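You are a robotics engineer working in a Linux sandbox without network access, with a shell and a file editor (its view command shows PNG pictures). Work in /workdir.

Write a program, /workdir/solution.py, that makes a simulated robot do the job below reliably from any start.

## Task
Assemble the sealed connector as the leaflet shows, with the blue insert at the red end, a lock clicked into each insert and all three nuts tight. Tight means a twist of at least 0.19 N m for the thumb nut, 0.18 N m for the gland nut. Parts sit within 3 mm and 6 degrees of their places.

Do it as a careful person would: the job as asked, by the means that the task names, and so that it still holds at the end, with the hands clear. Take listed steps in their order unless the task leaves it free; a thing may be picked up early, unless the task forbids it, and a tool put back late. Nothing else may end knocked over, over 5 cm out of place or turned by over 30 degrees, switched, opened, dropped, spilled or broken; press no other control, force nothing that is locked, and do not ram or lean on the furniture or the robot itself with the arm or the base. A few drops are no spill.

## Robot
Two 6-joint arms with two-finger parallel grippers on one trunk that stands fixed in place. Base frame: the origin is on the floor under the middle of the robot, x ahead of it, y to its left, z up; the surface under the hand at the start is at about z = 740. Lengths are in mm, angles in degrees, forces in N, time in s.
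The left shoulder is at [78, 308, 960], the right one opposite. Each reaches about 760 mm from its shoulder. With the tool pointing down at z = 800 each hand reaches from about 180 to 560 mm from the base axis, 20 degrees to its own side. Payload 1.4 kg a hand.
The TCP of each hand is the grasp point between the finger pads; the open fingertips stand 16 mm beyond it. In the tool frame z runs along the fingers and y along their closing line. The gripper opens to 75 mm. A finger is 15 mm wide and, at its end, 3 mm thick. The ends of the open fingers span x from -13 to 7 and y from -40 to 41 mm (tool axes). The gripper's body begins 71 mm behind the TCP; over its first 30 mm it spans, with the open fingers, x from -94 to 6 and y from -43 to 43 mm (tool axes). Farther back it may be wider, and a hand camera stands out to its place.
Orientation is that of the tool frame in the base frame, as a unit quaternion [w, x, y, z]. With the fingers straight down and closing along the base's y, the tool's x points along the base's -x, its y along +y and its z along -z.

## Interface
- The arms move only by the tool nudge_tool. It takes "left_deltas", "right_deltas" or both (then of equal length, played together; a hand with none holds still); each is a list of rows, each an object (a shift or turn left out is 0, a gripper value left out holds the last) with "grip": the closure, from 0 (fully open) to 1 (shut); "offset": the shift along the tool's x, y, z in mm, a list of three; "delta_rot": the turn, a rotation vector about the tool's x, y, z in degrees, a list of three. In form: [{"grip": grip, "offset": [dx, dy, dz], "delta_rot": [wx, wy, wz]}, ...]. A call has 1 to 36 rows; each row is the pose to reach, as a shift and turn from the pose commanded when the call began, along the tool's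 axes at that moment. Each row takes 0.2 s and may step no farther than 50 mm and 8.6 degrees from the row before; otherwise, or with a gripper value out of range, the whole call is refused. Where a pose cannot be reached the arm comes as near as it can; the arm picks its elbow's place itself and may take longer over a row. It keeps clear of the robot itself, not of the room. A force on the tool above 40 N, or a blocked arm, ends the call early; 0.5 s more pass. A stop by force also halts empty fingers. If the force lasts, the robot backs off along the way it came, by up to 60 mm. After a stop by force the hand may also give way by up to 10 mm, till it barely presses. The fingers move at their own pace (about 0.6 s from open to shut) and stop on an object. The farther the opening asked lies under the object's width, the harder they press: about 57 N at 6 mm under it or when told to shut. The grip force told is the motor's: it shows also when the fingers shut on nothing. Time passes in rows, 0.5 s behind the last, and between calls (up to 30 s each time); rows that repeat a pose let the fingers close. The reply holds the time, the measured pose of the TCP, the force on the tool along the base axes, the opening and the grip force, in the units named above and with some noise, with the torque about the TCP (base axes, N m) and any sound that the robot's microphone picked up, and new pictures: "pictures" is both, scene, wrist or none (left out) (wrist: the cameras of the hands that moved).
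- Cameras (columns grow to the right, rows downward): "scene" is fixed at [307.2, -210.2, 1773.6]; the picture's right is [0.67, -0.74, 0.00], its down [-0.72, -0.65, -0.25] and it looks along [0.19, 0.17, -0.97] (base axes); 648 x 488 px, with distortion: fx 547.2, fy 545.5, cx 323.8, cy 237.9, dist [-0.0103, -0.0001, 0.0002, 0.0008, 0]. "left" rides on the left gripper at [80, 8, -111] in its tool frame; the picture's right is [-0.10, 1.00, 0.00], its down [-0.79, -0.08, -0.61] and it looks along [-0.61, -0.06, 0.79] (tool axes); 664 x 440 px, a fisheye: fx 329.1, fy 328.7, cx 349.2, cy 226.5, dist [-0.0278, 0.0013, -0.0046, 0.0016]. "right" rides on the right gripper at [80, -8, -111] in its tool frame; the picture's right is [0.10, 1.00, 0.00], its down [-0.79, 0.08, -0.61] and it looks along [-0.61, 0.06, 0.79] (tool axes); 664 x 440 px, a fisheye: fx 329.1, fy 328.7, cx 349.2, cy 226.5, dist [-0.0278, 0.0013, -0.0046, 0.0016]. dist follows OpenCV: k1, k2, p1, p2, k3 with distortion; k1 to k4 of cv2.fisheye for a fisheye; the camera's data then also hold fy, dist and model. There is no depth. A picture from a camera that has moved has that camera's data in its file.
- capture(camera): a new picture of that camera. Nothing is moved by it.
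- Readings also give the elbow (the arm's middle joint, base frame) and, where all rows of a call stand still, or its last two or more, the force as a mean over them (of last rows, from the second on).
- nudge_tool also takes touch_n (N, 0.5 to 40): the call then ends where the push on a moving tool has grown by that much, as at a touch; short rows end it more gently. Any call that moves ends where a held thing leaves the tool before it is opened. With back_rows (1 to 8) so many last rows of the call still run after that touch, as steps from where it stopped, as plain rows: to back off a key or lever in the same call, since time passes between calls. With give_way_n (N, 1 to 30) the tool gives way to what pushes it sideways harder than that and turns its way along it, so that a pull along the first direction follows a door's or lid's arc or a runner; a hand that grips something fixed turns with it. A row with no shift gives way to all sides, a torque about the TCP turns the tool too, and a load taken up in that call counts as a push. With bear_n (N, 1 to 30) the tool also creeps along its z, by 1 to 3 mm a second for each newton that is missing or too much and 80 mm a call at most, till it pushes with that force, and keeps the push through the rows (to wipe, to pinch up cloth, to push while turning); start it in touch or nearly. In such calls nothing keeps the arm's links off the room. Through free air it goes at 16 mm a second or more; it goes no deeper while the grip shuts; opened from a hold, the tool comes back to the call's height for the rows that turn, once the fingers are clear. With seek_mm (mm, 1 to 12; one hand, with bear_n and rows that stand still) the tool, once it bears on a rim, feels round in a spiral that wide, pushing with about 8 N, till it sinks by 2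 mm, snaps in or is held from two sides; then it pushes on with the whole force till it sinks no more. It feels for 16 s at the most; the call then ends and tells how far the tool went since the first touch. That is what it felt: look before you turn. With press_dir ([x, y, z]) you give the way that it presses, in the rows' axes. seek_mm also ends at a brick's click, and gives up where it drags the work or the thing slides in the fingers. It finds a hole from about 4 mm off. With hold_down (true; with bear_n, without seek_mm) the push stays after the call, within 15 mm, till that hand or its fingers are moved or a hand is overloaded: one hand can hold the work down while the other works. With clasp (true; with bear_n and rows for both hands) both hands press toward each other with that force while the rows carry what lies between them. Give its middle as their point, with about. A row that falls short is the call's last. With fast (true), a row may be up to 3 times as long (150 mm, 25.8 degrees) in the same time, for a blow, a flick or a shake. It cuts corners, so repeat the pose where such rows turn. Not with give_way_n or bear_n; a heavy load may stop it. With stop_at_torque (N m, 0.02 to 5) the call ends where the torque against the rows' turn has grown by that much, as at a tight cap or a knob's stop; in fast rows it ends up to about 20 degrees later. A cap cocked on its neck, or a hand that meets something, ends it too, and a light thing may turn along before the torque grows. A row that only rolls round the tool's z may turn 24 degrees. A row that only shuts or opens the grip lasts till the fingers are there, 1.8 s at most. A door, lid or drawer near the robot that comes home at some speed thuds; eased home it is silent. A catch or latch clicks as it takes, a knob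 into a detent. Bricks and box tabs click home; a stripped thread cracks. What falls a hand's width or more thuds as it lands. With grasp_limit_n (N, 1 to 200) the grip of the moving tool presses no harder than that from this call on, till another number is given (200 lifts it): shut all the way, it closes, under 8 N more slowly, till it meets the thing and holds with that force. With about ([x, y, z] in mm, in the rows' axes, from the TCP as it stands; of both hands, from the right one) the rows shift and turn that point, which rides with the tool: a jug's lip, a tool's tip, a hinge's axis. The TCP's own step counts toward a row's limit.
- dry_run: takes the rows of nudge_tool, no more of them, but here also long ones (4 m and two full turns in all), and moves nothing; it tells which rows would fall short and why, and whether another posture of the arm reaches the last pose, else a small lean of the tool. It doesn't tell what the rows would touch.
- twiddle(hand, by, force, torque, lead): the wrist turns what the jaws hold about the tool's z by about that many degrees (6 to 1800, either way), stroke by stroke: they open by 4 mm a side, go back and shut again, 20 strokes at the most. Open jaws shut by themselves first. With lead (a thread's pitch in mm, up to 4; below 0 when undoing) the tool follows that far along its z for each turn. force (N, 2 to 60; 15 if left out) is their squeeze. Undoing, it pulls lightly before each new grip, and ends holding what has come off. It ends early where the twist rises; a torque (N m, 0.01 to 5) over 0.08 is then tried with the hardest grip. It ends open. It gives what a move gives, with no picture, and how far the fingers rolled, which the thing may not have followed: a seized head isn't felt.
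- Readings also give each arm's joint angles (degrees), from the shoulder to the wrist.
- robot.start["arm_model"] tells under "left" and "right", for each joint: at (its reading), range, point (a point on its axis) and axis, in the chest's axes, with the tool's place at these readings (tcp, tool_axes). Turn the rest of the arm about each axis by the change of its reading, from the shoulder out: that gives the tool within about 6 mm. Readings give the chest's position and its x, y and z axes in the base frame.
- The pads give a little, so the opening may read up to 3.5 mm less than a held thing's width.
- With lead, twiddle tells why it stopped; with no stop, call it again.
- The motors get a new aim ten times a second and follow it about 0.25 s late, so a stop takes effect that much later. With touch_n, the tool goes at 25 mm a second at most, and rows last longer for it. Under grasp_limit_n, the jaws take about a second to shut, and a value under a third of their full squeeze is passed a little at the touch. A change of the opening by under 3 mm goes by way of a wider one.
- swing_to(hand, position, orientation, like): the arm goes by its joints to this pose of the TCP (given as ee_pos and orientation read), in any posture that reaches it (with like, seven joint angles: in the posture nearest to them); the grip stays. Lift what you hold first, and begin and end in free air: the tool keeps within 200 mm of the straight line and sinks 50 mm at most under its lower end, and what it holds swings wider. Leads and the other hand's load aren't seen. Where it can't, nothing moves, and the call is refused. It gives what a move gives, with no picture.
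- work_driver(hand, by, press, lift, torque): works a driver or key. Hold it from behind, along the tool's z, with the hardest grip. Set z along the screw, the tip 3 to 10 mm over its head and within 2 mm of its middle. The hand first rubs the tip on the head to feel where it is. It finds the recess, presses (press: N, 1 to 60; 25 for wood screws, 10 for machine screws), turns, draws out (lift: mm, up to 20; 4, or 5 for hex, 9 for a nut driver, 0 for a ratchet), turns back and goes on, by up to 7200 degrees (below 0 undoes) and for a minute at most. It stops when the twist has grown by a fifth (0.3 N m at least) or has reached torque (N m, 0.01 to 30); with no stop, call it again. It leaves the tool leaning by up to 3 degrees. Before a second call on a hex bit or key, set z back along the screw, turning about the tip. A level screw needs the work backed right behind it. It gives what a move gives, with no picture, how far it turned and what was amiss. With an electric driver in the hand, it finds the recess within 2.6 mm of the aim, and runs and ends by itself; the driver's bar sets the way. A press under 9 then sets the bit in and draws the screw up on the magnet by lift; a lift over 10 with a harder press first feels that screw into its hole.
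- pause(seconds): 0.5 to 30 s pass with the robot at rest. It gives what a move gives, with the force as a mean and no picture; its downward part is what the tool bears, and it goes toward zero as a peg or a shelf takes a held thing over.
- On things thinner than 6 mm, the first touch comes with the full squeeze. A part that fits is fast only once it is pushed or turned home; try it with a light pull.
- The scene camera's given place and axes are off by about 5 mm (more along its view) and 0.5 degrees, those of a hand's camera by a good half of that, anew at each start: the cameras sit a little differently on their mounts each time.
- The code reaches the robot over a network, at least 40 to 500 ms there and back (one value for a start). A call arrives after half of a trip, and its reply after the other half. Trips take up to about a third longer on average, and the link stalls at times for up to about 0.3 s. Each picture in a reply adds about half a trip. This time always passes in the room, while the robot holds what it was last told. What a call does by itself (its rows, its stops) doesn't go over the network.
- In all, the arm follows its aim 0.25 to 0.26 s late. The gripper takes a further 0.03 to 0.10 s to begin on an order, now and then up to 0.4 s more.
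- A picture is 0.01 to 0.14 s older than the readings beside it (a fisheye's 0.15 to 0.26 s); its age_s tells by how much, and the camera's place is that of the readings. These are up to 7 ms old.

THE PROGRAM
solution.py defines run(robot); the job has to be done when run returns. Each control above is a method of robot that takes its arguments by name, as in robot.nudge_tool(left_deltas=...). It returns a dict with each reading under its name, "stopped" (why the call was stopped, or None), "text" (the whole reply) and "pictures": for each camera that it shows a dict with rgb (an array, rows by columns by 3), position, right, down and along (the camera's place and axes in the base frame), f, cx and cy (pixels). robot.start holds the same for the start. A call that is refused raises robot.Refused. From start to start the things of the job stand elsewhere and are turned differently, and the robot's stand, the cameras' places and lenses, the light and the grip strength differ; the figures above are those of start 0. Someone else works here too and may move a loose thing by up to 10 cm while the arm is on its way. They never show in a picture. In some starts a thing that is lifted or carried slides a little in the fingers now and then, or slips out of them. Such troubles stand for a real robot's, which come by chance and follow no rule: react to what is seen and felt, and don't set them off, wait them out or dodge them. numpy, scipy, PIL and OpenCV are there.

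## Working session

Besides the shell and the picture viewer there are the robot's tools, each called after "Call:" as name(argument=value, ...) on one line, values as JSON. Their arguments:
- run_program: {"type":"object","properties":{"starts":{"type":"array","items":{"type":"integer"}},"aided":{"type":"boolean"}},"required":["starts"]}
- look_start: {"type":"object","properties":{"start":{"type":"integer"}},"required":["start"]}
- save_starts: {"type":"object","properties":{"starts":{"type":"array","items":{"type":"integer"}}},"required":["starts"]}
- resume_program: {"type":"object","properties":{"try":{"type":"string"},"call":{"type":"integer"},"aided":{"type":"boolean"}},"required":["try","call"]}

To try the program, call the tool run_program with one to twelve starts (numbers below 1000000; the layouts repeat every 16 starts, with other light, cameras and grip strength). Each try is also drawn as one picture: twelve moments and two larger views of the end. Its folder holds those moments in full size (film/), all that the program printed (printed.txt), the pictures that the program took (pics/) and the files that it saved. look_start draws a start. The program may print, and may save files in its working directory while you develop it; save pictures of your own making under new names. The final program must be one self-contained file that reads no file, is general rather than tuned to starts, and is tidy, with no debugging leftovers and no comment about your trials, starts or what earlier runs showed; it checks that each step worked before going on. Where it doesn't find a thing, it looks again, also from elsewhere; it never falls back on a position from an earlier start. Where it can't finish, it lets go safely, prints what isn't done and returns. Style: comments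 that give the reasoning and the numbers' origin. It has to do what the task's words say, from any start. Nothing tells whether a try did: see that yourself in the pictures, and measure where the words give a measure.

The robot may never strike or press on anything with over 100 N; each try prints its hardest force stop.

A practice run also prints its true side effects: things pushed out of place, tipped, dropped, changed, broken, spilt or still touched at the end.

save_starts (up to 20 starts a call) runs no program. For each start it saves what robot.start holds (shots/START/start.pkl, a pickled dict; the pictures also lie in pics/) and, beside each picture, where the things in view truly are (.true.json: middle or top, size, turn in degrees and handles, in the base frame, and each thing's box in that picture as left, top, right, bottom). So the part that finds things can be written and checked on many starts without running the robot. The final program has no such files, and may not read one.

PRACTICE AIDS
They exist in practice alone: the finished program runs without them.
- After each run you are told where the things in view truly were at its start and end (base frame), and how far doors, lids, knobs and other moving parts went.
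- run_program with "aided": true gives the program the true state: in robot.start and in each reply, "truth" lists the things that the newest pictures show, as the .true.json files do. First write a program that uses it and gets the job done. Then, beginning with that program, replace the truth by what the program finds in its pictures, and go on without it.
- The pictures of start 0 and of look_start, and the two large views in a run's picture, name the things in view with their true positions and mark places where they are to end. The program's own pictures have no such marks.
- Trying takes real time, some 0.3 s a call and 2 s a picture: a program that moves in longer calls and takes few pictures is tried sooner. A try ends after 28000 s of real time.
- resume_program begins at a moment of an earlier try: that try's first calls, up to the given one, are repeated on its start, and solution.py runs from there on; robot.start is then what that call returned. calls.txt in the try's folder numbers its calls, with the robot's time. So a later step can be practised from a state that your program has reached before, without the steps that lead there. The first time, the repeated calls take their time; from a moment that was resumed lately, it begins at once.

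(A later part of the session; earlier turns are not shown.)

```bash
cd /workdir; cat src/k_job.py
```

```text
# ---------------------------------------------------------------- fitting
# The arms are good to about 1 mm, but inserts and locks have 0.3 mm of play. So they go in as a
# person would put them in blind: one corner first, slid into the hole's corner, then set upright.
# half: half widths of the body; nose: length of the narrower tip; depth: how far it goes in;
# tilt and margin: lean, and distance from the walls at first, along x and y; dip: first depth.
Entry = collections.namedtuple("Entry", "half nose depth tilt margin dip")
INSERT_ENTRY = Entry((9.42, 14.89), 2.6, 20.0, (16, 12), (2.0, 2.0), 4.0)
LOCK_ENTRY = Entry((2.42, 10.0), 2.0, 10.5, (18, 12), (1.6, 2.0), 2.5)
PUSH = 15.0   # N: three times what a lock takes
# start: height of a nut's foot over its seat where its thread takes; firm: the twist to read, in N m.
# A thumb nut's twist rises by 0.01 N m a degree. The gland nut's rises to 0.22, and then it is home.
# The readings err by up to 0.15 N m, hence the margins over the 0.19 and 0.18 that are asked for.
Thread = collections.namedtuple("Thread", "start pitch firm")
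THREADS = {THUMB_NUT: Thread(6.0, 1.0, 0.35), GLAND_NUT: Thread(5.0, 1.5, 0.48)}
STROKE = 156.0   # degrees of a stroke: the wrist rolls 236 in all, the rest is for tightening


def cornered(entry, side, beyond, z, lean_x=1.0, lean_y=1.0):
    """A plug's pose from its hole's rim, with its leading corner beyond the hole's by that much."""
    corner = np.multiply(side, entry.half)
    return (shift(*corner + np.multiply(side, beyond), z) @ turn(-side[1] * entry.tilt[1] * lean_y, 0, 0)
            @ turn(0, side[0] * entry.tilt[0] * lean_x, 0) @ shift(*-corner, -entry.nose))


def settle(arm, T, times=1, **options):
    """Friction leaves each joint short; coming to T always from the same side makes that repeat."""
    q, run_up = arm.joints(T)[0], np.array([1, -1, -1, 1, 1.2, 1.5])
    for left in range(times, 0, -1):
        arm.aim, start = arm.reading, arm.place_of(q + run_up)
        arm.follow(arm.arc(arm.pose, start, 15) + [start, arm.place_of(q + run_up / 2), T, T],
                   **options if left == 1 else {})


class Job(Carrier):
    proud = 0.0   # how far the nut that was put on last still stands over its seat

    def assemble(self):
        """Returns what is left undone."""
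        tasks = [("find the parts", self.survey)]
        for kind, seat in STEPS:
            if kind is GASKET:
                tasks.append(("click the locks home", self.latch))
            tasks.append((f"fit the {kind.name}", functools.partial(self.fit, kind, seat)))
            if kind in THREADS:
                tasks.append((f"tighten the {kind.name}", functools.partial(self.screw, kind, seat)))
        while tasks and self.persist(*tasks[0]):
            del tasks[0]
        self.withdraw()
        return [name for name, _ in tasks]

    def persist(self, name, task):
        for attempt in range(6):
            try:
                if attempt and self.main:
                    self.recover()
                log('TASK', name, attempt)  # DBG
                task()
                return True
            except (Setback, self.arms[0].robot.Refused) as trouble:
                print(f"{name}: {trouble}")
                log('SETBACK', name, trouble)  # DBG
        return False

    def recover(self):
        if not (self.hold and self.hold.part is self.shell):
            for view in self.look(self.hold.arm if self.hold else self.main, self.shell.pose[:3, 3], 250):
                self.confirm(self.shell, view)
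        self.free_hand()

    def withdraw(self):
        for step in [self.free_hand] + [functools.partial(self.park, arm) for arm in self.arms]:
            try:
                step()
            except (Setback, self.arms[0].robot.Refused) as trouble:
                print(trouble)

    def fit(self, kind, seat):
        self.fetch(kind, seat)
        part = self.hold.part
        if kind in dict(PLUGS):
            self.plug(seat, LOCK_ENTRY if kind is LOCK else INSERT_ENTRY)
        else:
            self.thread(seat)
        part.pose, loose = self.hold.place, THREADS[kind].start if kind in THREADS else 0
        proud = self.inspect(self.release(90 if kind in dict(COVERS) else 35), kind, seat, loose)
        if kind in dict(PLUGS) and proud > 1.5:
            proud = self.inspect(self.press(kind, seat), kind, seat)
        if proud > loose + 2:
            part.pose = self.shell.pose @ raised(seat, proud)
            raise Setback(f"the {kind.name} stands {proud:.0f} mm too high")
        self.parts.remove(part)
        self.proud = loose
        if not loose:
            self.join(kind, seat)

    def latch(self):
        """While fewer locks have been heard to take than there are, each in turn is pressed."""
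        seats = [seat for kind, seat in PLUGS if kind is LOCK]
        for seat in seats:
            if sum(arm.clicks for arm in self.arms) < len(seats):
                self.see_shell(self.press(LOCK, seat))

    def join(self, kind, seat):
        whole = self.shell.kind = copy.copy(self.shell.kind)
        whole.shape, whole.tint, whole.holds = whole.shape + kind.shape.at(seat), MIXED, SHELL.holds[:3]

    def fetch(self, kind, seat):
        """Take a part so that it can go to its seat; one that lies badly is first set down elsewhere."""
        for detours in range(10):
            if kind not in (HOOD, THUMB_NUT, GLAND_NUT):
                self.bring_shell()
            if not any(part.kind is kind for part in self.parts):
                self.parts.append(self.hunt(kind))
            choices = [(part, self.picks(part)) for part in self.parts if part.kind is kind]
            part, picks, move = min(((part, picks, self.fitting(kind, seat, picks)) for part, picks in choices),
                                    key=lambda choice: choice[2].cost)
            if move.cost > 20 and self.hardship(part) > self.hardship(part, self.shell) + 15:
                self.stage(self.shell, self.parts)   # the connector keeps the hand from the part
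                continue
            detour = self.staging(part, picks) if move.cost > 8 else move
            direct = move.cost <= detour.cost + 8 + 3 * detours + 10 * (kind is LOCK)   # a lock may topple
            if self.pick(part, move if direct else detour):
                if direct:
                    self.hold.pose = self.hold.pose @ turn(0, 0, heading(self.shell.pose) - heading(move.goal))
                    return
                self.put(detour.goal)
        raise Setback(f"no good grip on the {kind.name} was found")

    def fitting(self, kind, seat, picks):
        """The cheapest way straight to the seat. Plugs want an upright hand across their length."""
        shell, plug = self.shell, kind in dict(PLUGS)

        def surcharge(grip, goal):
            points = apply(inv(shell.pose) @ goal @ grip.pose, np.vstack([hand_skin(grip.width + 2), grip.skin]))
            if shell.kind.shape.distance(points).min() < 0.3:
                return math.inf
            return (max(0, grip.pitch - (10 if plug else 25)) / 4) ** 2 + 40 * plug * grip.rank

        goals = [shell.pose @ seat @ turn(0, 0, yaw) for yaw in kind.turns]
        return cheapest(picks, {arm: [(4 * (arm is not self.main), goal) for goal in goals] for arm in self.arms},
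                        surcharge)

    def see_shell(self, view, others=Shape(), added=Shape()):
        level = on_table(*self.shell.pose[:2, 3], heading(self.shell.pose))
        fit = locate(view, self.shell.kind.shape + added, level, [4, 4, 2.5, 0.7, 0.7, 2], others=others)
        log('SHELL', round(fit.score, 2), fit.seen, untwist(inv(self.shell.pose) @ fit.pose).round(1), self.shell.pose[:2, 3].round(), round(heading(self.shell.pose)))  # DBG
        if fit.score < 0.5:
            raise Setback("the shell is not where it was")
        self.shell.pose = fit.pose

    def measure(self):
        """Part and shell in one picture: the arm's errors drop out of the way from one to the other."""
        view = self.hold.arm.picture()
        self.watch(view)
        self.see_shell(view, self.load(self.hold.arm).at(view.hand))

    def inspect(self, view, kind, seat, likely=0.0):
        """How far a part stands over its seat. It may hide the shell, so both are first fitted as one."""
        self.see_shell(view, added=kind.shape.at(raised(seat, likely)))
        shell = self.shell
        fit = max((Fit([view], kind.shape, shell.pose @ raised(seat, height), [0.3, 0.3, 3, 0.7, 0.7, 0.5],
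                       axes=shell.pose[:3, :3], others=shell.shape, windows=(3.5, 2.5, 2, 1.5))
                   for height in range(0, 18, 3)), key=lambda fit: fit.score)
        proud = (inv(shell.pose @ seat) @ fit.pose)[2, 3]
        log('INSPECT', kind.name, round(fit.score, 2), fit.seen, untwist(inv(shell.pose @ seat) @ fit.pose).round(1), truth(view, Part(kind, fit.pose)))  # DBG
        if fit.score < 0.45:
            raise Setback(f"the {kind.name} is not at its seat")
        return proud

    def plug(self, seat, entry):
        hold, arm, rim = self.hold, self.hold.arm, raised(seat, entry.depth)
        inside, dip = -np.array(entry.margin), entry.dip

        def tool(side, *how):
            return hold.tool(self.shell.pose @ rim @ cornered(entry, side, *how))

        def awkward(side):
            T, body = tool(side, inside, -dip), hold.part.kind.shape.skin(4)
            points = np.vstack([hand_skin(arm.opening + 1), apply(hold.pose, body[body[:, 2] > 12])])
            home = apply(inv(self.shell.pose), self.home)[:2]   # the shell is dragged toward the corner
            return (strain(arm, T, 25) - side @ home / 20
                    + 99 * (self.shell.shape.distance(apply(T, points)).min() < 1))

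        sides = sorted(np.array([(1, 1), (1, -1), (-1, 1), (-1, -1)]), key=awkward)
        self.travel(arm, tool(sides[0], inside, 18))
        for side in sides[:1] * 2 + sides[:1 + (awkward(sides[1]) < 20)][::-1] * 2:
            arm.line(tool(side, inside, 14), look=True)
            self.measure()
            settle(arm, tool(side, inside, 5), look=True)
            self.measure()
            settle(arm, tool(side, inside, 4))
            # The aim goes 7 to 9 mm beyond the walls, which takes the 2 to 3 N that friction eats.
            arm.follow([tool(side, inside, z) for z in np.linspace(4, -dip, 5)[1:]]
                       + [tool(side, inside + (7 - inside) * min(1, i / 7), -dip) for i in range(1, 9)])
            arm.follow([tool(side, (9 - 2 * k, 7), k - dip - 1, k, 1) for k in (0.8, 0.6, 0.4, 0.2, 0, -0.12)])
            arm.follow([tool(side, (7 + 2 * k, 9 - 2 * k), k - dip - 2, -0.1, k)
                        for k in (0.8, 0.6, 0.4, 0.2, 0, -0.15, -0.15)])
            x, y = (inv(self.shell.pose @ rim) @ hold.place)[:2, 3]   # the shell has slid along by this
            self.shell.pose = self.shell.pose @ shift(x, y, 0)
            T = tool(side, (0, 0), -dip - 3, 0, 0)
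            arm.follow([tool(side, (2, 2), -dip - 2, 0, 0), T, T])
            log('ENTER', side, [round(awkward(s), 1) for s in sides], (inv(self.shell.pose @ rim) @ hold.place)[2, 3].round(1) + entry.nose, round(x, 1), round(y, 1), arm.force.round(1))  # DBG
            if (inv(self.shell.pose @ rim) @ hold.place)[2, 3] + entry.nose < -dip - 1:
                sink = max(0, entry.depth - entry.nose - dip - 7)
                arm.follow([raised(T, -z) for z in np.linspace(0, sink, 4)[1:]])
                bear(arm, T, PUSH, sink, sink + 20)
                log('PUSHED', (inv(self.shell.pose @ seat) @ hold.place)[2, 3].round(1), arm.force.round(1), [a.clicks for a in self.arms])  # DBG
                return
            arm.follow([tool(side, (0, 0), z, 0, 0) for z in (-3, 0, 4, 8, 12, 16)])
        raise Setback(f"the {hold.part.kind.name} does not go in")

    def press(self, kind, seat):
        """Push a plug home with the shut fingertips. Returns a picture."""
        arm, top = self.main, self.shell.pose @ raised(seat, kind.size[2] + 16)
        T = min((top @ frame(downward(yaw)) @ shift(-PAD[0], 0, 0) for yaw in (0, 180)),
                key=lambda T: strain(arm, T, 40))
        self.travel(arm, raised(T, 25), opening=0)
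        arm.line(raised(T, 15), pace=5)
        bear(arm, raised(T, 15), PUSH, most=30)
        log('PRESSED', untwist(inv(T) @ arm.pose).round(1), arm.force.round(1), [a.clicks for a in self.arms])  # DBG
        arm.follow([raised(T, 5), raised(T, 15)])
        arm.line(raised(T, 30), opening=50, rest=2, look=True)
        return arm.picture()

    def thread(self, seat):
        """Lower the held part over the studs or the hood's neck, feeling round wherever it catches."""
        hold, arm, kind = self.hold, self.hold.arm, self.hold.part.kind
        top = COVERS[1][1][2, 3] + HOOD.size[2] if kind is GLAND_NUT else STUD_TOP
        end = seat[2, 3] - 3 + (THREADS[kind].start if kind in THREADS else 0)

        def tool(z, y=0):
            return hold.tool(self.shell.pose @ shift(seat[0, 3], y, z))

        if kind is HOOD:   # it hides the shell under it, so look from either side and take the mean
            seen = []
            for y in [y for y in (65, -65) if arm.slack(tool(top + 20, y)) > 2] or [0]:
                self.travel(arm, tool(top + 20, y), look=True)
                self.measure()
                seen.append(self.shell.pose)
            self.shell.pose = between(seen[0], seen[-1], 0.5)
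            self.travel(arm, tool(top + 20))
            settle(arm, tool(top + 4))
        else:
            self.travel(arm, tool(top + 18), look=True)
            self.measure()
            settle(arm, tool(top + 4), look=True)
            self.measure()
        settle(arm, tool(top + 4))

        def place():
            return (inv(self.shell.pose) @ hold.place)[:3, 3]

        aim = top + 4
        while aim > end and (place()[2] < aim + 2.3 or arm.force[2] < 2):
            step = min(aim - end, 12 if end + 12 < aim < 58 else 3)   # the studs thicken at about 67
            aim -= step
            arm.follow([tool(aim + step / 2), tool(aim), tool(aim)])
            log('DOWN', round(aim, 1), place().round(1), arm.force.round(1))  # DBG
        for _ in range(2):
            if hold.firm and place()[2] > end + 5.5:
                arm.seek()
                log('SEEK', place().round(1), arm.force.round(1))  # DBG
        if not hold.firm or place()[2] > end + 5.5:
            arm.line(raised(arm.pose, top + 20 - place()[2]), pace=8)
            raise Setback(f"the {kind.name} does not go down")
        self.shell.pose = self.shell.pose @ shift(place()[0] - seat[0, 3], place()[1], 0)   # it slides along

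    def screw(self, kind, seat):
        """Turn a nut down stroke by stroke and tighten it.

        The hand bears on the nut meanwhile, so that the table's friction holds the connector still.
        """
        arm, opening, thread = self.main, kind.size[0] + 14, THREADS[kind]

        def upright(shell, yaw):
            return shell @ raised(seat, self.proud + kind.floor + 17) @ frame(downward(yaw))

        def follow_shell():
            self.see_shell(arm.picture(), added=kind.shape.at(raised(seat, self.proud)))

        first = min(range(0, 360, 2), key=lambda yaw: abs(arm.joints(upright(self.shell.pose, yaw))[0][5] + 100))
        # What calibration leaves of the arm's errors changes with the roll, so look at three rolls.
        seen = []
        for share in (1, 0.5, 0):
            T = raised(upright(self.shell.pose, first - STROKE * share), 14)
            if seen:
                arm.aim = arm.reading
                arm.follow(arm.arc(arm.pose, T), look=True)
            else:
                self.travel(arm, T, opening=opening, look=True)
            follow_shell()
            seen.append(self.shell.pose @ seat)
        drift = np.polyfit((1, 0.5, 0), [untwist(inv(seen[-1]) @ pose) for pose in seen], 2)

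        def tool(share):
            error = seat @ twist([share * share, share, 0] @ drift) @ inv(seat)
            return upright(self.shell.pose @ error, first - STROKE * share)

        def turned():
            angle = first - heading(inv(self.shell.pose) @ arm.pose @ frame(downward(0).T))
            return ((angle + 60) % 360 - 60) / STROKE

        arm.line(tool(0), pace=7)
        sink, tight = 0.0, False
        for _ in range(round(1.5 * 360 * thread.start / thread.pitch / STROKE)):
            arm.line(tool(0), opening=opening)
            arm.follow([tool(0)], opening=0)
            if abs(arm.opening - kind.size[0] + 1.5) > 3.5:
                arm.stay(1, opening=opening)
                raise Setback(f"the fingers did not close on the {kind.name}")
            sink = max(0, sink - 2)
            arm.follow([raised(tool(0), -sink * share) for share in (0.5, 1, 1)])
            sink = bear(arm, tool(0), 13, sink)
            rows = 36 if self.proud < thread.pitch else 20   # slowly near the end, as a stop takes effect late
            free = arm.send([raised(tool(share), -sink - 0.5 * share) for share in np.arange(1, rows + 1) / rows],
                            stop_at_torque=0.15)
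            log('STROKE', round(self.proud, 1), sink, round(turned(), 2), arm.force.round(1), arm.torque, arm.opening)  # DBG
            tight = not free and self.tighten(tool, turned(), sink, thread.firm)
            share = turned()
            arm.follow([arm.pose, tool(share)])
            arm.follow([tool(share)], opening=opening)
            self.proud = max(0, self.proud - thread.pitch * share * STROKE / 360)
            arm.send([tool(back) for back in np.linspace(share, 0, 12)[1:]] + [tool(0)], fast=True, look=True)
            if tight:
                break
            follow_shell()
        if not tight or self.inspect(arm.picture(), kind, seat, self.proud) > 2:
            raise Setback(f"the {kind.name} does not get tight at its seat")
        self.join(kind, seat)

    def tighten(self, tool, share, sink, firm):
        """On from the first resistance in small steps, bearing down harder, till the twist is firm.

        As a second proof the nut has to go on by 26 degrees, unless it is plainly home before.
        """
        arm, twists = self.main, [0.0]
        arm.follow([raised(tool(share), -sink)] * 2)
        sink = bear(arm, tool(share), 25, sink, 24)
        for angle in range(2, 90, 2):
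            T = tool(share + angle / STROKE)
            if arm.slack(T) < 1 or not arm.follow([raised(T, -sink)] * 2):
                break
            twists.append(arm.torque)
            if twists[-1] > 0.55 or angle >= 26 and min(twists[-2:]) > firm:
                log('TIGHTEN', round(share, 2), angle, arm.force.round(1), twists[1:])  # DBG
                return True
        log('TIGHTEN no', round(share, 2), arm.force.round(1), twists[1:])  # DBG
        return False


def run(robot):
    robot = Spy(robot)  # DBG
    undone = Job(robot).assemble()
    print("Not done: " + "; ".join(undone) if undone else "The connector is assembled and its nuts are tight.")
    log('END', undone)  # DBG
```

```bash
cd /workdir; cat src/a_geom.py src/b_arm.py
```

```text
import collections
import contextlib
import copy
import functools
import itertools
import math

import cv2
import numpy as np
from scipy.optimize import least_squares
from scipy.spatial import ConvexHull

TABLE = 740.0   # height of the work surface in the base frame, from the task


class Setback(Exception):
    """A step did not work; the job looks again and tries once more."""


# ---------------------------------------------------------------- geometry
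# Poses are 4 x 4 matrices; lengths are in mm and angles in degrees.

def rot(*vector):
    return cv2.Rodrigues(np.radians(np.array(vector, float).ravel()))[0]


def rotvec(R):
    """The rotation vector of R, by way of the quaternion, which stays exact near a half turn."""
    (a, b, c), (d, e, f), (g, h, i) = R[:3, :3]
    K = np.array([[1 + a + e + i, h - f, c - g, d - b], [h - f, 1 + a - e - i, b + d, c + g],
                  [c - g, b + d, 1 - a + e - i, f + h], [d - b, c + g, f + h, 1 - a - e + i]])
    q = K[K.diagonal().argmax()]
    q = q if q[0] >= 0 else -q
    size = norm(q[1:])
    return q[1:] * (math.degrees(2 * math.atan2(size, q[0])) / max(size, 1e-12))


def norm(v):
    return math.sqrt(float(np.dot(v, v)))


def frame(R=None, p=(0, 0, 0)):
    T = np.eye(4)
    if R is not None:
        T[:3, :3] = R
    T[:3, 3] = p
    return T


def shift(x, y, z):
    return frame(None, (x, y, z))


def turn(x, y, z):
    return frame(rot(x, y, z))


def inv(T):
    return frame(T[:3, :3].T, -T[:3, :3].T @ T[:3, 3])


def apply(T, points):
    return np.asarray(points, float) @ T[:3, :3].T + T[:3, 3]


def twist(x):
    return frame(rot(x[3:]), x[:3])


def untwist(T):
    return np.r_[T[:3, 3], rotvec(T)]


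def gap(A, B):
    """Distance and angle between two poses."""
    return norm(A[:3, 3] - B[:3, 3]), norm(rotvec(A[:3, :3].T @ B[:3, :3]))


def between(A, B, share):
    R = A[:3, :3] @ rot(share * rotvec(A[:3, :3].T @ B[:3, :3]))
    return frame(R, A[:3, 3] + share * (B[:3, 3] - A[:3, 3]))


def raised(T, height):
    return shift(0, 0, height) @ T


def on_table(x, y, yaw):
    return frame(rot(0, 0, yaw), (x, y, TABLE))


def heading(T):
    return math.degrees(math.atan2(T[1, 0], T[0, 0]))


def lean(T):
    return math.degrees(math.acos(min(1.0, max(-1.0, T[2, 2]))))


def quarters(T):
    """0 for a part that stands, 1 for one that lies, 2 for one that is upside down."""
    return round(lean(T) / 90)


def downward(yaw, pitch=0.0, roll=0.0):
    """Tool orientation with the fingers down; a positive pitch points them away from the camera."""
    return rot(0, 0, yaw) @ rot(0, -pitch, 0) @ rot(roll, 0, 0) @ np.diag([-1.0, 1.0, -1.0])


# ---------------------------------------------------------------- arms
# Link lengths, worked out from robot.start["arm_model"]: first axis to shoulder, upper arm,
# forearm, wrist link, and the TCP as seen from where the last two axes cross.
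SHOULDER, UPPER_ARM, FOREARM, WRIST = 20.0, 264.0, 252.3, 74.0
TCP_OFFSET = np.array([44.0, 0.0, 166.3])
ELBOW_ZERO = 13.76   # the elbow's reading with the arm straight
JOINTS = [0, 1, 3, 4, 5, 6]   # the third of the seven readings is a dummy
# What dry_run keeps the hand out of: the front (x) and top (z) of the robot's stand, and the
# radius of an arm's own foot.
STAND, COLUMN = (168.0, 880.0), 70.0


class Arm:
    """One arm. Its poses are true ones: the readings, corrected by the errors that calibration finds.

    errors: six joint offsets, a shift of the whole arm, and a twist of the hand on its wrist.
    mount: the camera's pose in the hand.
    """

    def __init__(self, robot, side):
        self.robot, self.side = robot, side
        self.sign = 1 if side == "right" else -1
        model = robot.start["arm_model"][side]
        self.base = np.array(robot.start["chest position"]) + [*model["point"][0][:2], 0.0]
        self.low, self.high = np.array(model["range"])[JOINTS].T
        self.clicks, self.table_colour = 0, None
        self.correct(np.zeros(15))
        self.read(robot.start)
        self.aim = self.reading
        self.mount = inv(self.reading) @ camera_frame(robot.start["pictures"][side])

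    def correct(self, errors):
        self.errors = errors
        self.before, self.after = shift(*errors[6:9]), twist(errors[9:])
        self.undo = inv(self.before), inv(self.after)

    def forward(self, q):
        s = self.sign
        T = frame(rot(0, 0, s * q[0]), self.base) @ frame(rot(0, q[1], 0), (SHOULDER, 0, 0))
        T = T @ frame(rot(0, q[2] - ELBOW_ZERO, 0), (0, 0, UPPER_ARM))
        T = T @ frame(rot(0, q[3] + ELBOW_ZERO, 0), (0, 0, FOREARM))
        T = T @ frame(rot(s * (q[4] - 90), 0, 0), (0, 0, WRIST))
        return T @ turn(0, 0, s * q[5]) @ frame(None, TCP_OFFSET)

    def inverse(self, T):
        """Joint angles for a tool pose (elbow up), and how much farther the arm could stretch."""
        wx, wy, wz = T[:3, 3] - T[:3, :3] @ TCP_OFFSET - self.base
        (xx, _, zx), (xy, _, zy), (xz, _, zz) = T[:3, :3].tolist()
        swing = math.atan2(wy, wx)
        c, s = math.cos(swing), math.sin(swing)
        out = math.asin(max(-1.0, min(1.0, zy * c - zx * s)))
        link = math.atan2(zx * c + zy * s, zz) % math.tau
        r = math.hypot(wx, wy) - SHOULDER - WRIST * math.sin(link)
        h = wz - WRIST * math.cos(link)
        span = math.hypot(r, h)
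        cosine = (span ** 2 - UPPER_ARM ** 2 - FOREARM ** 2) / (2 * UPPER_ARM * FOREARM)
        bend = math.acos(max(-1.0, min(1.0, cosine)))
        upper = math.atan2(r, h) - math.atan2(FOREARM * math.sin(bend),
                                              UPPER_ARM + FOREARM * math.cos(bend))
        roll = math.atan2((xy * c - xx * s) / max(math.cos(out), 1e-6),
                          (xx * c + xy * s) * math.cos(link) - xz * math.sin(link))
        q = np.degrees([self.sign * swing, upper, bend, link - upper - bend,
                        math.pi / 2 - self.sign * out, self.sign * roll])
        return q + [0, 0, ELBOW_ZERO, -ELBOW_ZERO, 0, 0], UPPER_ARM + FOREARM - span

    def place_of(self, q):
        """Where the hand truly is when the motors read q."""
        return self.before @ self.forward(q + self.errors[:6]) @ self.after

    def joints(self, T):
        q, stretch = self.inverse(self.undo[0] @ T @ self.undo[1])
        return q - self.errors[:6], stretch

    def slack(self, T):
        """Least room left at T: mm of stretch or to the robot, degrees to a joint's end."""
        q, stretch = self.joints(T)
        slack = min(stretch, (q - self.low).min(), (self.high - q).min())
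        if T[0, 3] > 400:
            return slack
        x, y, z = apply(T, HAND_BULK).T
        return min(slack, np.maximum(x - STAND[0], z - STAND[1]).min(),
                   np.hypot(x - self.base[0], y - self.base[1]).min() - COLUMN)

    def within_reach(self, T):
        """T or a pose near it: drawn in where the arm is too short, and off the joints' ends."""
        while self.joints(T)[1] < 2 and norm((self.base - T[:3, 3])[:2]) > 250:
            T = shift(*(self.base - T[:3, 3]) * [0.01, 0.01, 0]) @ T
        return self.place_of(np.clip(self.joints(T)[0], self.low + 2, self.high - 2))

    def true_pose(self, reading):
        return self.place_of(self.inverse(reading)[0])

    def as_read(self, T):
        return self.forward(self.joints(T)[0])

    @property
    def pose(self):
        return self.true_pose(self.reading)

    def read(self, reply):
        w, x, y, z = reply[self.side + "_orientation"]
        size = math.sqrt(x * x + y * y + z * z)
        R = rot(np.array([x, y, z]) / size * math.degrees(2 * math.atan2(size, w)))
        self.reading = frame(R, reply[self.side + "_ee_pos"])
        self.opening = reply[self.side + "_grip_width"]
        self.force = np.array(reply.get(self.side + "_mean force", reply[self.side + "_wrist_force"]))
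        self.torque = reply[self.side + "_ft_torque"][2]
        heard = "".join(line for line in reply["text"].splitlines() if line.startswith("heard"))
        self.clicks += heard.count("snap") - heard.count("pop")   # a lock takes, or comes undone
        self.reply = reply

    def send(self, poses, opening=None, look=False, **options):
        """Play true poses as rows. Returns whether all were played to their end."""
        rows = []
        for T in poses:
            step = untwist(inv(self.aim) @ self.as_read(T))
            rows.append({"offset": step[:3].tolist(), "delta_rot": step[3:].tolist()})
            if opening is not None:
                rows[-1]["grip"] = float(np.clip(1 - opening / FULL_OPENING, 0, 1))
        if look:
            options["pictures"] = "wrist"
        self.read(self.robot.nudge_tool(**{self.side + "_deltas": rows}, **options))
        whole = not self.reply["stopped"] and "out of reach" not in self.reply["text"]
        log(self.side[0], len(rows), 'at', self.pose[:3, 3].round(1), 'err', untwist(inv(frame(None, poses[-1][:3, 3])) @ self.pose @ frame(poses[-1][:3, :3].T)).round(1), 'F', self.force.round(1), 'w', self.opening, {k: v for k, v in options.items() if k != 'pictures'} or '', extra(self.reply))  # DBG
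        self.aim = self.as_read(poses[-1]) if whole else self.reading
        return whole

    def follow(self, poses, opening=None, look=False, **options):
        """Like send, for any number of poses. A picture lags by up to 0.26 s, so rest before it."""
        poses = list(poses) + [poses[-1]] * look
        while len(poses) > 18:   # 18 rows of 8 degrees stay under a half turn
            if not self.send(poses[:18], opening, **options):
                return False
            poses = poses[18:]
        return self.send(poses, opening, look, **options)

    def line(self, T, pace=25.0, rest=0, **options):
        """Straight to T, by at most pace mm a row.

        Rows count from the last command, which friction and load keep a little off the hand.
        Counting from the reading instead carries that gap along, and so cancels it.
        """
        self.aim, start = self.reading, self.pose
        distance, angle = gap(start, T)
        count = max(1, math.ceil(max(distance / pace, angle / 7.0)))
        return self.follow([between(start, T, (i + 1) / count) for i in range(count)] + [T] * rest,
                           **options)

    def arc(self, A, B, pace=40.0):
        """Poses from A to B along a straight line in the joints, which is in reach throughout."""
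        a, b = self.joints(A)[0], self.joints(B)[0]
        for count in itertools.count(max(1, math.ceil(gap(A, B)[0] / pace))):
            poses = [self.place_of(a + (b - a) * i / count) for i in range(count + 1)]
            steps = np.array([gap(P, Q) for P, Q in zip(poses, poses[1:])])
            if (steps.max(0) <= (pace, 8.0)).all():
                return poses[1:]

    def stay(self, rows=1, **options):
        self.aim = self.reading
        return self.send([self.pose] * rows, **options)

    def seek(self):
        """Bear on a rim, feel round for the hole and sink into it."""
        down = (inv(self.reading) @ self.as_read(raised(self.pose, -10)))[:3, 3]
        self.stay(2, bear_n=8, seek_mm=4, press_dir=(down / norm(down)).tolist())
        self.aim = self.reading

    def picture(self):
        """What the hand's camera sees now: from the last reply if that holds it, else taken anew."""
        data = self.reply["pictures"].get(self.side) if self.reply is not self.robot.start else None
        if data is None:
            data = self.robot.capture(camera=self.side)["pictures"][self.side]
        view = View(data, self)
        keep(view, self)  # DBG
        return view
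```

```bash
cd /workdir; cat src/c_model.py src/d_parts.py
```

```text
# ---------------------------------------------------------------- shapes

class Shape:
    """A rigid thing: convex solids that hide and collide, and the edges that a camera sees of it.

    solids: (planes, corners); points and tangents: samples along the edges;
    rounds: (pose, radius, height) of cylinders, whose outline depends on the view.
    """

    def __init__(self, solids=(), points=np.zeros((0, 3)), tangents=np.zeros((0, 3)), rounds=()):
        self.solids, self.points, self.tangents = list(solids), points, tangents
        self.rounds = list(rounds)

    def __add__(self, other):
        return Shape(self.solids + other.solids, np.vstack([self.points, other.points]),
                     np.vstack([self.tangents, other.tangents]), self.rounds + other.rounds)

    def at(self, T):
        solids = [(planes @ inv(T), apply(T, corners)) for planes, corners in self.solids]
        return Shape(solids, apply(T, self.points), self.tangents @ T[:3, :3].T,
                     [(T @ C, radius, height) for C, radius, height in self.rounds])

    def body(self):
        return Shape(self.solids)

    @property
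    def corners(self):
        return np.vstack([corners for _, corners in self.solids])

    def hides(self, points, eye, margin=-0.12):
        """Which points cannot be seen from eye. A negative margin keeps the shape's own edges."""
        hidden = np.zeros(len(points), bool)
        for planes, _ in self.solids:
            near = points @ planes[:, :3].T + (planes[:, 3] - margin)
            far = planes[:, :3] @ eye + (planes[:, 3] - margin)
            cross = near / (near - far + 1e-12)
            enter = np.where(near > 0, np.where(far > 0, 2.0, cross), 0.0).max(1)
            leave = np.where((near <= 0) & (far > 0), cross, 1.0).min(1)
            hidden |= enter < leave
        return hidden

    def edges(self, eye):
        """Points and tangents of the edges that show from eye."""
        points, tangents = [self.points], [self.tangents]
        for C, radius, height in self.rounds:
            x, y, _ = apply(inv(C), eye)
            if math.hypot(x, y) > radius:
                half = math.acos(radius / math.hypot(x, y))
                for angle in math.atan2(y, x) + np.array([-half, half]):
                    foot = radius * np.array([math.cos(angle), math.sin(angle), 0.0])
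                    side = path([foot, foot + [0, 0, height]]).at(C)
                    points.append(side.points)
                    tangents.append(side.tangents)
        points, tangents = np.vstack(points), np.vstack(tangents)
        seen = ~self.hides(points, eye)
        return points[seen], tangents[seen]

    def distance(self, points):
        """How far each point lies outside (a lower bound); negative inside."""
        far = np.full(len(points), np.inf)
        for planes, _ in self.solids:
            far = np.minimum(far, (points @ planes[:, :3].T + planes[:, 3]).max(1))
        return far

    def skin(self, spacing):
        """Points all over the solids' faces."""
        points = []
        for _, corners in self.solids:
            for a, b, c in corners[ConvexHull(corners).simplices]:
                count = math.ceil(max(norm(b - a), norm(c - a), norm(c - b)) / spacing)
                points += [a + ((b - a) * i + (c - a) * j) / count
                           for i in range(count + 1) for j in range(count + 1 - i)]
        points = np.reshape(points, (-1, 3))
        return points[np.unique((points / (0.6 * spacing)).round(), axis=0, return_index=True)[1]]


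def path(corners, closed=False, spacing=1.6):
    """Edges from corner to corner. Long ones are sampled more thinly, so that no edge rules."""
    corners = np.array(corners, float)
    points, tangents = [], []
    for a, b in zip(corners, np.roll(corners, -1, 0) if closed else corners[1:]):
        length = norm(b - a)
        count = max(1, round(min(length / spacing, 12 + length / (4 * spacing))))
        points.append(a + (np.arange(count)[:, None] + 0.5) / count * (b - a))
        tangents.append(np.tile((b - a) / length, (count, 1)))
    return Shape((), np.vstack(points), np.vstack(tangents))


def oblong(x, y, z):
    return [(-x, -y, z), (x, -y, z), (x, y, z), (-x, y, z)]


def hole(x, y, z):
    return path(oblong(x, y, z), closed=True)


def ring(radius, z):
    angles = np.linspace(0, math.tau, max(12, round(3.5 * radius)), endpoint=False)
    c, s = np.cos(angles), np.sin(angles)
    return Shape((), np.c_[radius * c, radius * s, 0 * c + z], np.c_[-s, c, 0 * c])


def solid(corners):
    corners = np.array(corners, float)
    return Shape([(np.unique(ConvexHull(corners).equations.round(6), axis=0), corners)])


def block(x, y, low, high, foot=True):
    """A box of half widths x and y between two heights."""
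    bottom, top = oblong(x, y, low), oblong(x, y, high)
    shape = solid(bottom + top) + path(top, closed=True)
    for a, b in zip(bottom, top):
        shape += path([a, b])
    return shape + path(bottom, closed=True) if foot else shape


def drum(radius, low, high, rims=True):
    angles = np.linspace(0, math.tau, 16, endpoint=False)
    shape = solid([(radius * math.cos(a), radius * math.sin(a), z) for a in angles for z in (low, high)])
    shape += Shape(rounds=[(shift(0, 0, low), radius, height := high - low)])
    return shape + ring(radius, low) + ring(radius, low + height) if rims else shape


def row_of(shape, places):
    return sum((shape.at(shift(x, 0, 0)) for x in places), Shape())


# The hand in its tool frame, from the task's figures and from the fingers' outline in pictures.
FULL_OPENING = 75.0
PAD = np.array([1.0, 0.0, 10.0])   # middle of the fingers' ends, 6 mm from the tip and from either side


def fingers(opening):
    """Each finger is a triangular plate that thickens from 2.5 mm at its tip to 24 mm at its root."""
    return sum((shape.at(shift(0, side * opening / 2, 0)) for side, shape in FINGER.items()), Shape())


FINGER = {side: solid([(x, side * y, z) for z, back, thick in ((16, -5, 2.5), (-8, -29, 7.5))
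                       for x in (7, back) for y in (0, thick)])
          + solid([(x, side * y, z) for z, back, thick in ((-8, -29, 7.5), (-46, -68, 24), (-71, -90, 24))
                   for x in (7, back) for y in (0, thick)]) for side in (-1, 1)}
PALM = solid([(x, y, z) for x in (-94, 7) for y in (-43, 43) for z in (-58, -101)])
CAMERA = solid([(x, y, z) for x in (7, 94) for y in (-22, 22) for z in (-97, -130)])
HAND_BULK = np.vstack([(PALM + CAMERA).skin(30), fingers(FULL_OPENING).corners])


# What the camera sees of the fully open fingers: outer edge, back edge, inner edge of the tip, tip.
FINGER_OUTLINE = sum((path([(x, side * y, z) for x, y, z in edge], spacing=spacing) for side in (-1, 1)
                      for edge, spacing in (([(6.5, 41.4, 14), (6.5, 45.1, -7)], 1.6),
                                            ([(6.5, 46.9, -13), (6.5, 58.15, -40)], 1.6),
                                            ([(-9.5, 37.8, 12), (-45.5, 40.55, -24)], 1.6),
                                            ([(-3.5, 37.75, 16), (4.5, 37.7, 16)], 1.6),
                                            ([(7.1, 38.1, 16), (7.1, 39.5, 16)], 0.3))), Shape())


class Kind:
    """A kind of part. Its frame has the origin in the middle of its underside and z up.

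    tint: log of red and of blue over green, as against the table, or GREY.
    holds: (yaw of the closing line from the y axis, width, place of the pads).
    floor: how low the fingers may reach on it, so that they clear what it is fitted to.
    turns: the turns about z that leave it the same.
    tumbles: the turns from upright that it can rest in; usual: how many rests need no fall.
    perch: how high it may stand on a holder.
    """

    def __init__(self, name, shape, tint, holds, floor, turns=(0, 180), tumbles=(), usual=1, perch=0):
        self.name, self.shape, self.tint, self.holds = name, shape, tint, holds
        self.floor, self.turns, self.usual, self.perch = floor, turns, usual, perch
        self.size, self.middle = np.ptp(shape.corners, axis=0), shape.corners.mean(0)
        self.middle[2] = self.size[2] / 2
        self.tread = Shape(shape.solids).skin(max(6, self.size.max() / 12))
        self.rests = [np.eye(4)]
        for T in (turn(*angles) for angles in tumbles):
            corners = apply(T, shape.corners)
            self.rests.append(shift(*-apply(T, self.middle)[:2], -corners[:, 2].min()) @ T)


# The parts' measures come from fitting these shapes to close pictures of them.
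POCKETS = (-36.0, -12.0, 12.0, 36.0)   # along the shell's x, from the red end
STUDS = (-64.0, 64.0)
DECK, COLLAR, STUD_TOP = 16.0, 26.0, 80.5   # heights on the shell
ROUND = range(0, 360, 15)
FLAT_SIDE, NARROW_SIDE, HEAD = TUMBLES = (0, 90, 0), (90, 0, 0), (0, 180, 0)
RED, GREY, BARE, MIXED = (1.02, -0.02), "grey or white", "bare table", "anything but table"

SHELL = Kind("shell",
             block(88, 28, 0, 2, foot=False) + block(76, 27, 2, DECK, foot=False)
             + row_of(path([(0, -27, 2), (0, 27, 2)]), (-76, 76))
             + block(49, 18.45, DECK, COLLAR) + row_of(hole(9.68, 15.18, COLLAR), POCKETS)
             + row_of(drum(2.85, DECK + 2, STUD_TOP, rims=False) + ring(2.85, STUD_TOP), STUDS),
             GREY, [(0, 56, (x, 0, 10)) for x in (0, -20, 20)] + [(90, 4.6, (0, 0, 22))], 4.5, turns=(0,))
INSERTS = [Kind(colour + " insert", block(9.42, 14.89, 2.6, 36.1) + hole(2.7, 10, 36.1)
                + solid(oblong(7.5, 13, 0) + oblong(9.3, 14.8, 2.6)), tint,
                [(0, 30, (0, 0, 30)), (90, 19, (0, 0, 30))], 25, tumbles=TUMBLES)
           for colour, tint in (("blue", (-0.53, 0.62)), ("white", GREY),   # the leaflet's order
                                ("green", (-0.69, -0.47)), ("yellow", (0.11, -1.19)))]
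LOCK = Kind("lock", block(3.77, 11.76, 10.5, 20) + block(2.42, 10, 2.4, 11, foot=False)
            + drum(2.4, -10, 10, rims=False).at(shift(0, 0, 2.4) @ turn(90, 0, 0)), RED,
            [(0, 24, (0, 0, 16)), (90, 8, (0, 0, 16))], 11.5, tumbles=TUMBLES, usual=2, perch=7)
GASKET = Kind("gasket",
              row_of(solid(oblong(12.55, 25.95, 0) + oblong(12.55, 25.95, 4.55)), (-62.35, 62.35))
              + sum((solid(oblong(74.9, 3.32, 0) + oblong(74.9, 3.32, 4.55)).at(shift(0, y, 0))
                     for y in (-22.63, 22.63)), Shape())
              + sum((hole(74.9, 25.95, z) + hole(49.8, 19.3, z) for z in (0, 4.55)), Shape())
              + row_of(hole(3.7, 3.7, 4.55), STUDS), (0.55, -0.52),
              [(0, 52, (x, 0, 0)) for x in (0, -20, 20)], 0.7, perch=12)
HOOD = Kind("hood", block(74.8, 25.85, 0, 45.3) + row_of(hole(3.5, 3.5, 45.3), STUDS)
            + drum(11, 45.3, 56.5) + ring(7.4, 56.5), GREY,
            [(0, 52, (0, 0, 30))] + [(yaw, 22, (0, 0, 54)) for yaw in (45, 90, 135)], 15,
            tumbles=[NARROW_SIDE])
THUMB_NUT = Kind("thumb nut", drum(7, 0, 4, rims=False) + drum(12.95, 4, 13.9) + ring(2.95, 13.9), GREY,
                 [(yaw, 26, (0, 0, 7)) for yaw in ROUND[:12]], 2.5, ROUND, [HEAD, FLAT_SIDE])
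GLAND_NUT = Kind("gland nut", drum(17, 0, 12.3) + drum(15.45, 12.3, 17.8) + ring(5.65, 17.8), GREY,
                 [(yaw, 34, (0, 0, 7)) for yaw in ROUND[:12]], 2.5, ROUND, [HEAD, FLAT_SIDE])

# The job in the leaflet's order: each kind with its seat on the shell. All seats are measured.
PLUGS = ([(kind, shift(x, 0, 6)) for kind, x in zip(INSERTS, POCKETS)]
         + [(LOCK, shift(x, 0, 31.5)) for x in POCKETS])
COVERS = [(GASKET, shift(0, 0, DECK)), (HOOD, shift(0, 0, DECK + GASKET.size[2]))]
NUTS = [(THUMB_NUT, shift(x, 0, 67)) for x in STUDS] + [(GLAND_NUT, shift(0, 0, 67))]
STEPS = PLUGS + COVERS + NUTS
```

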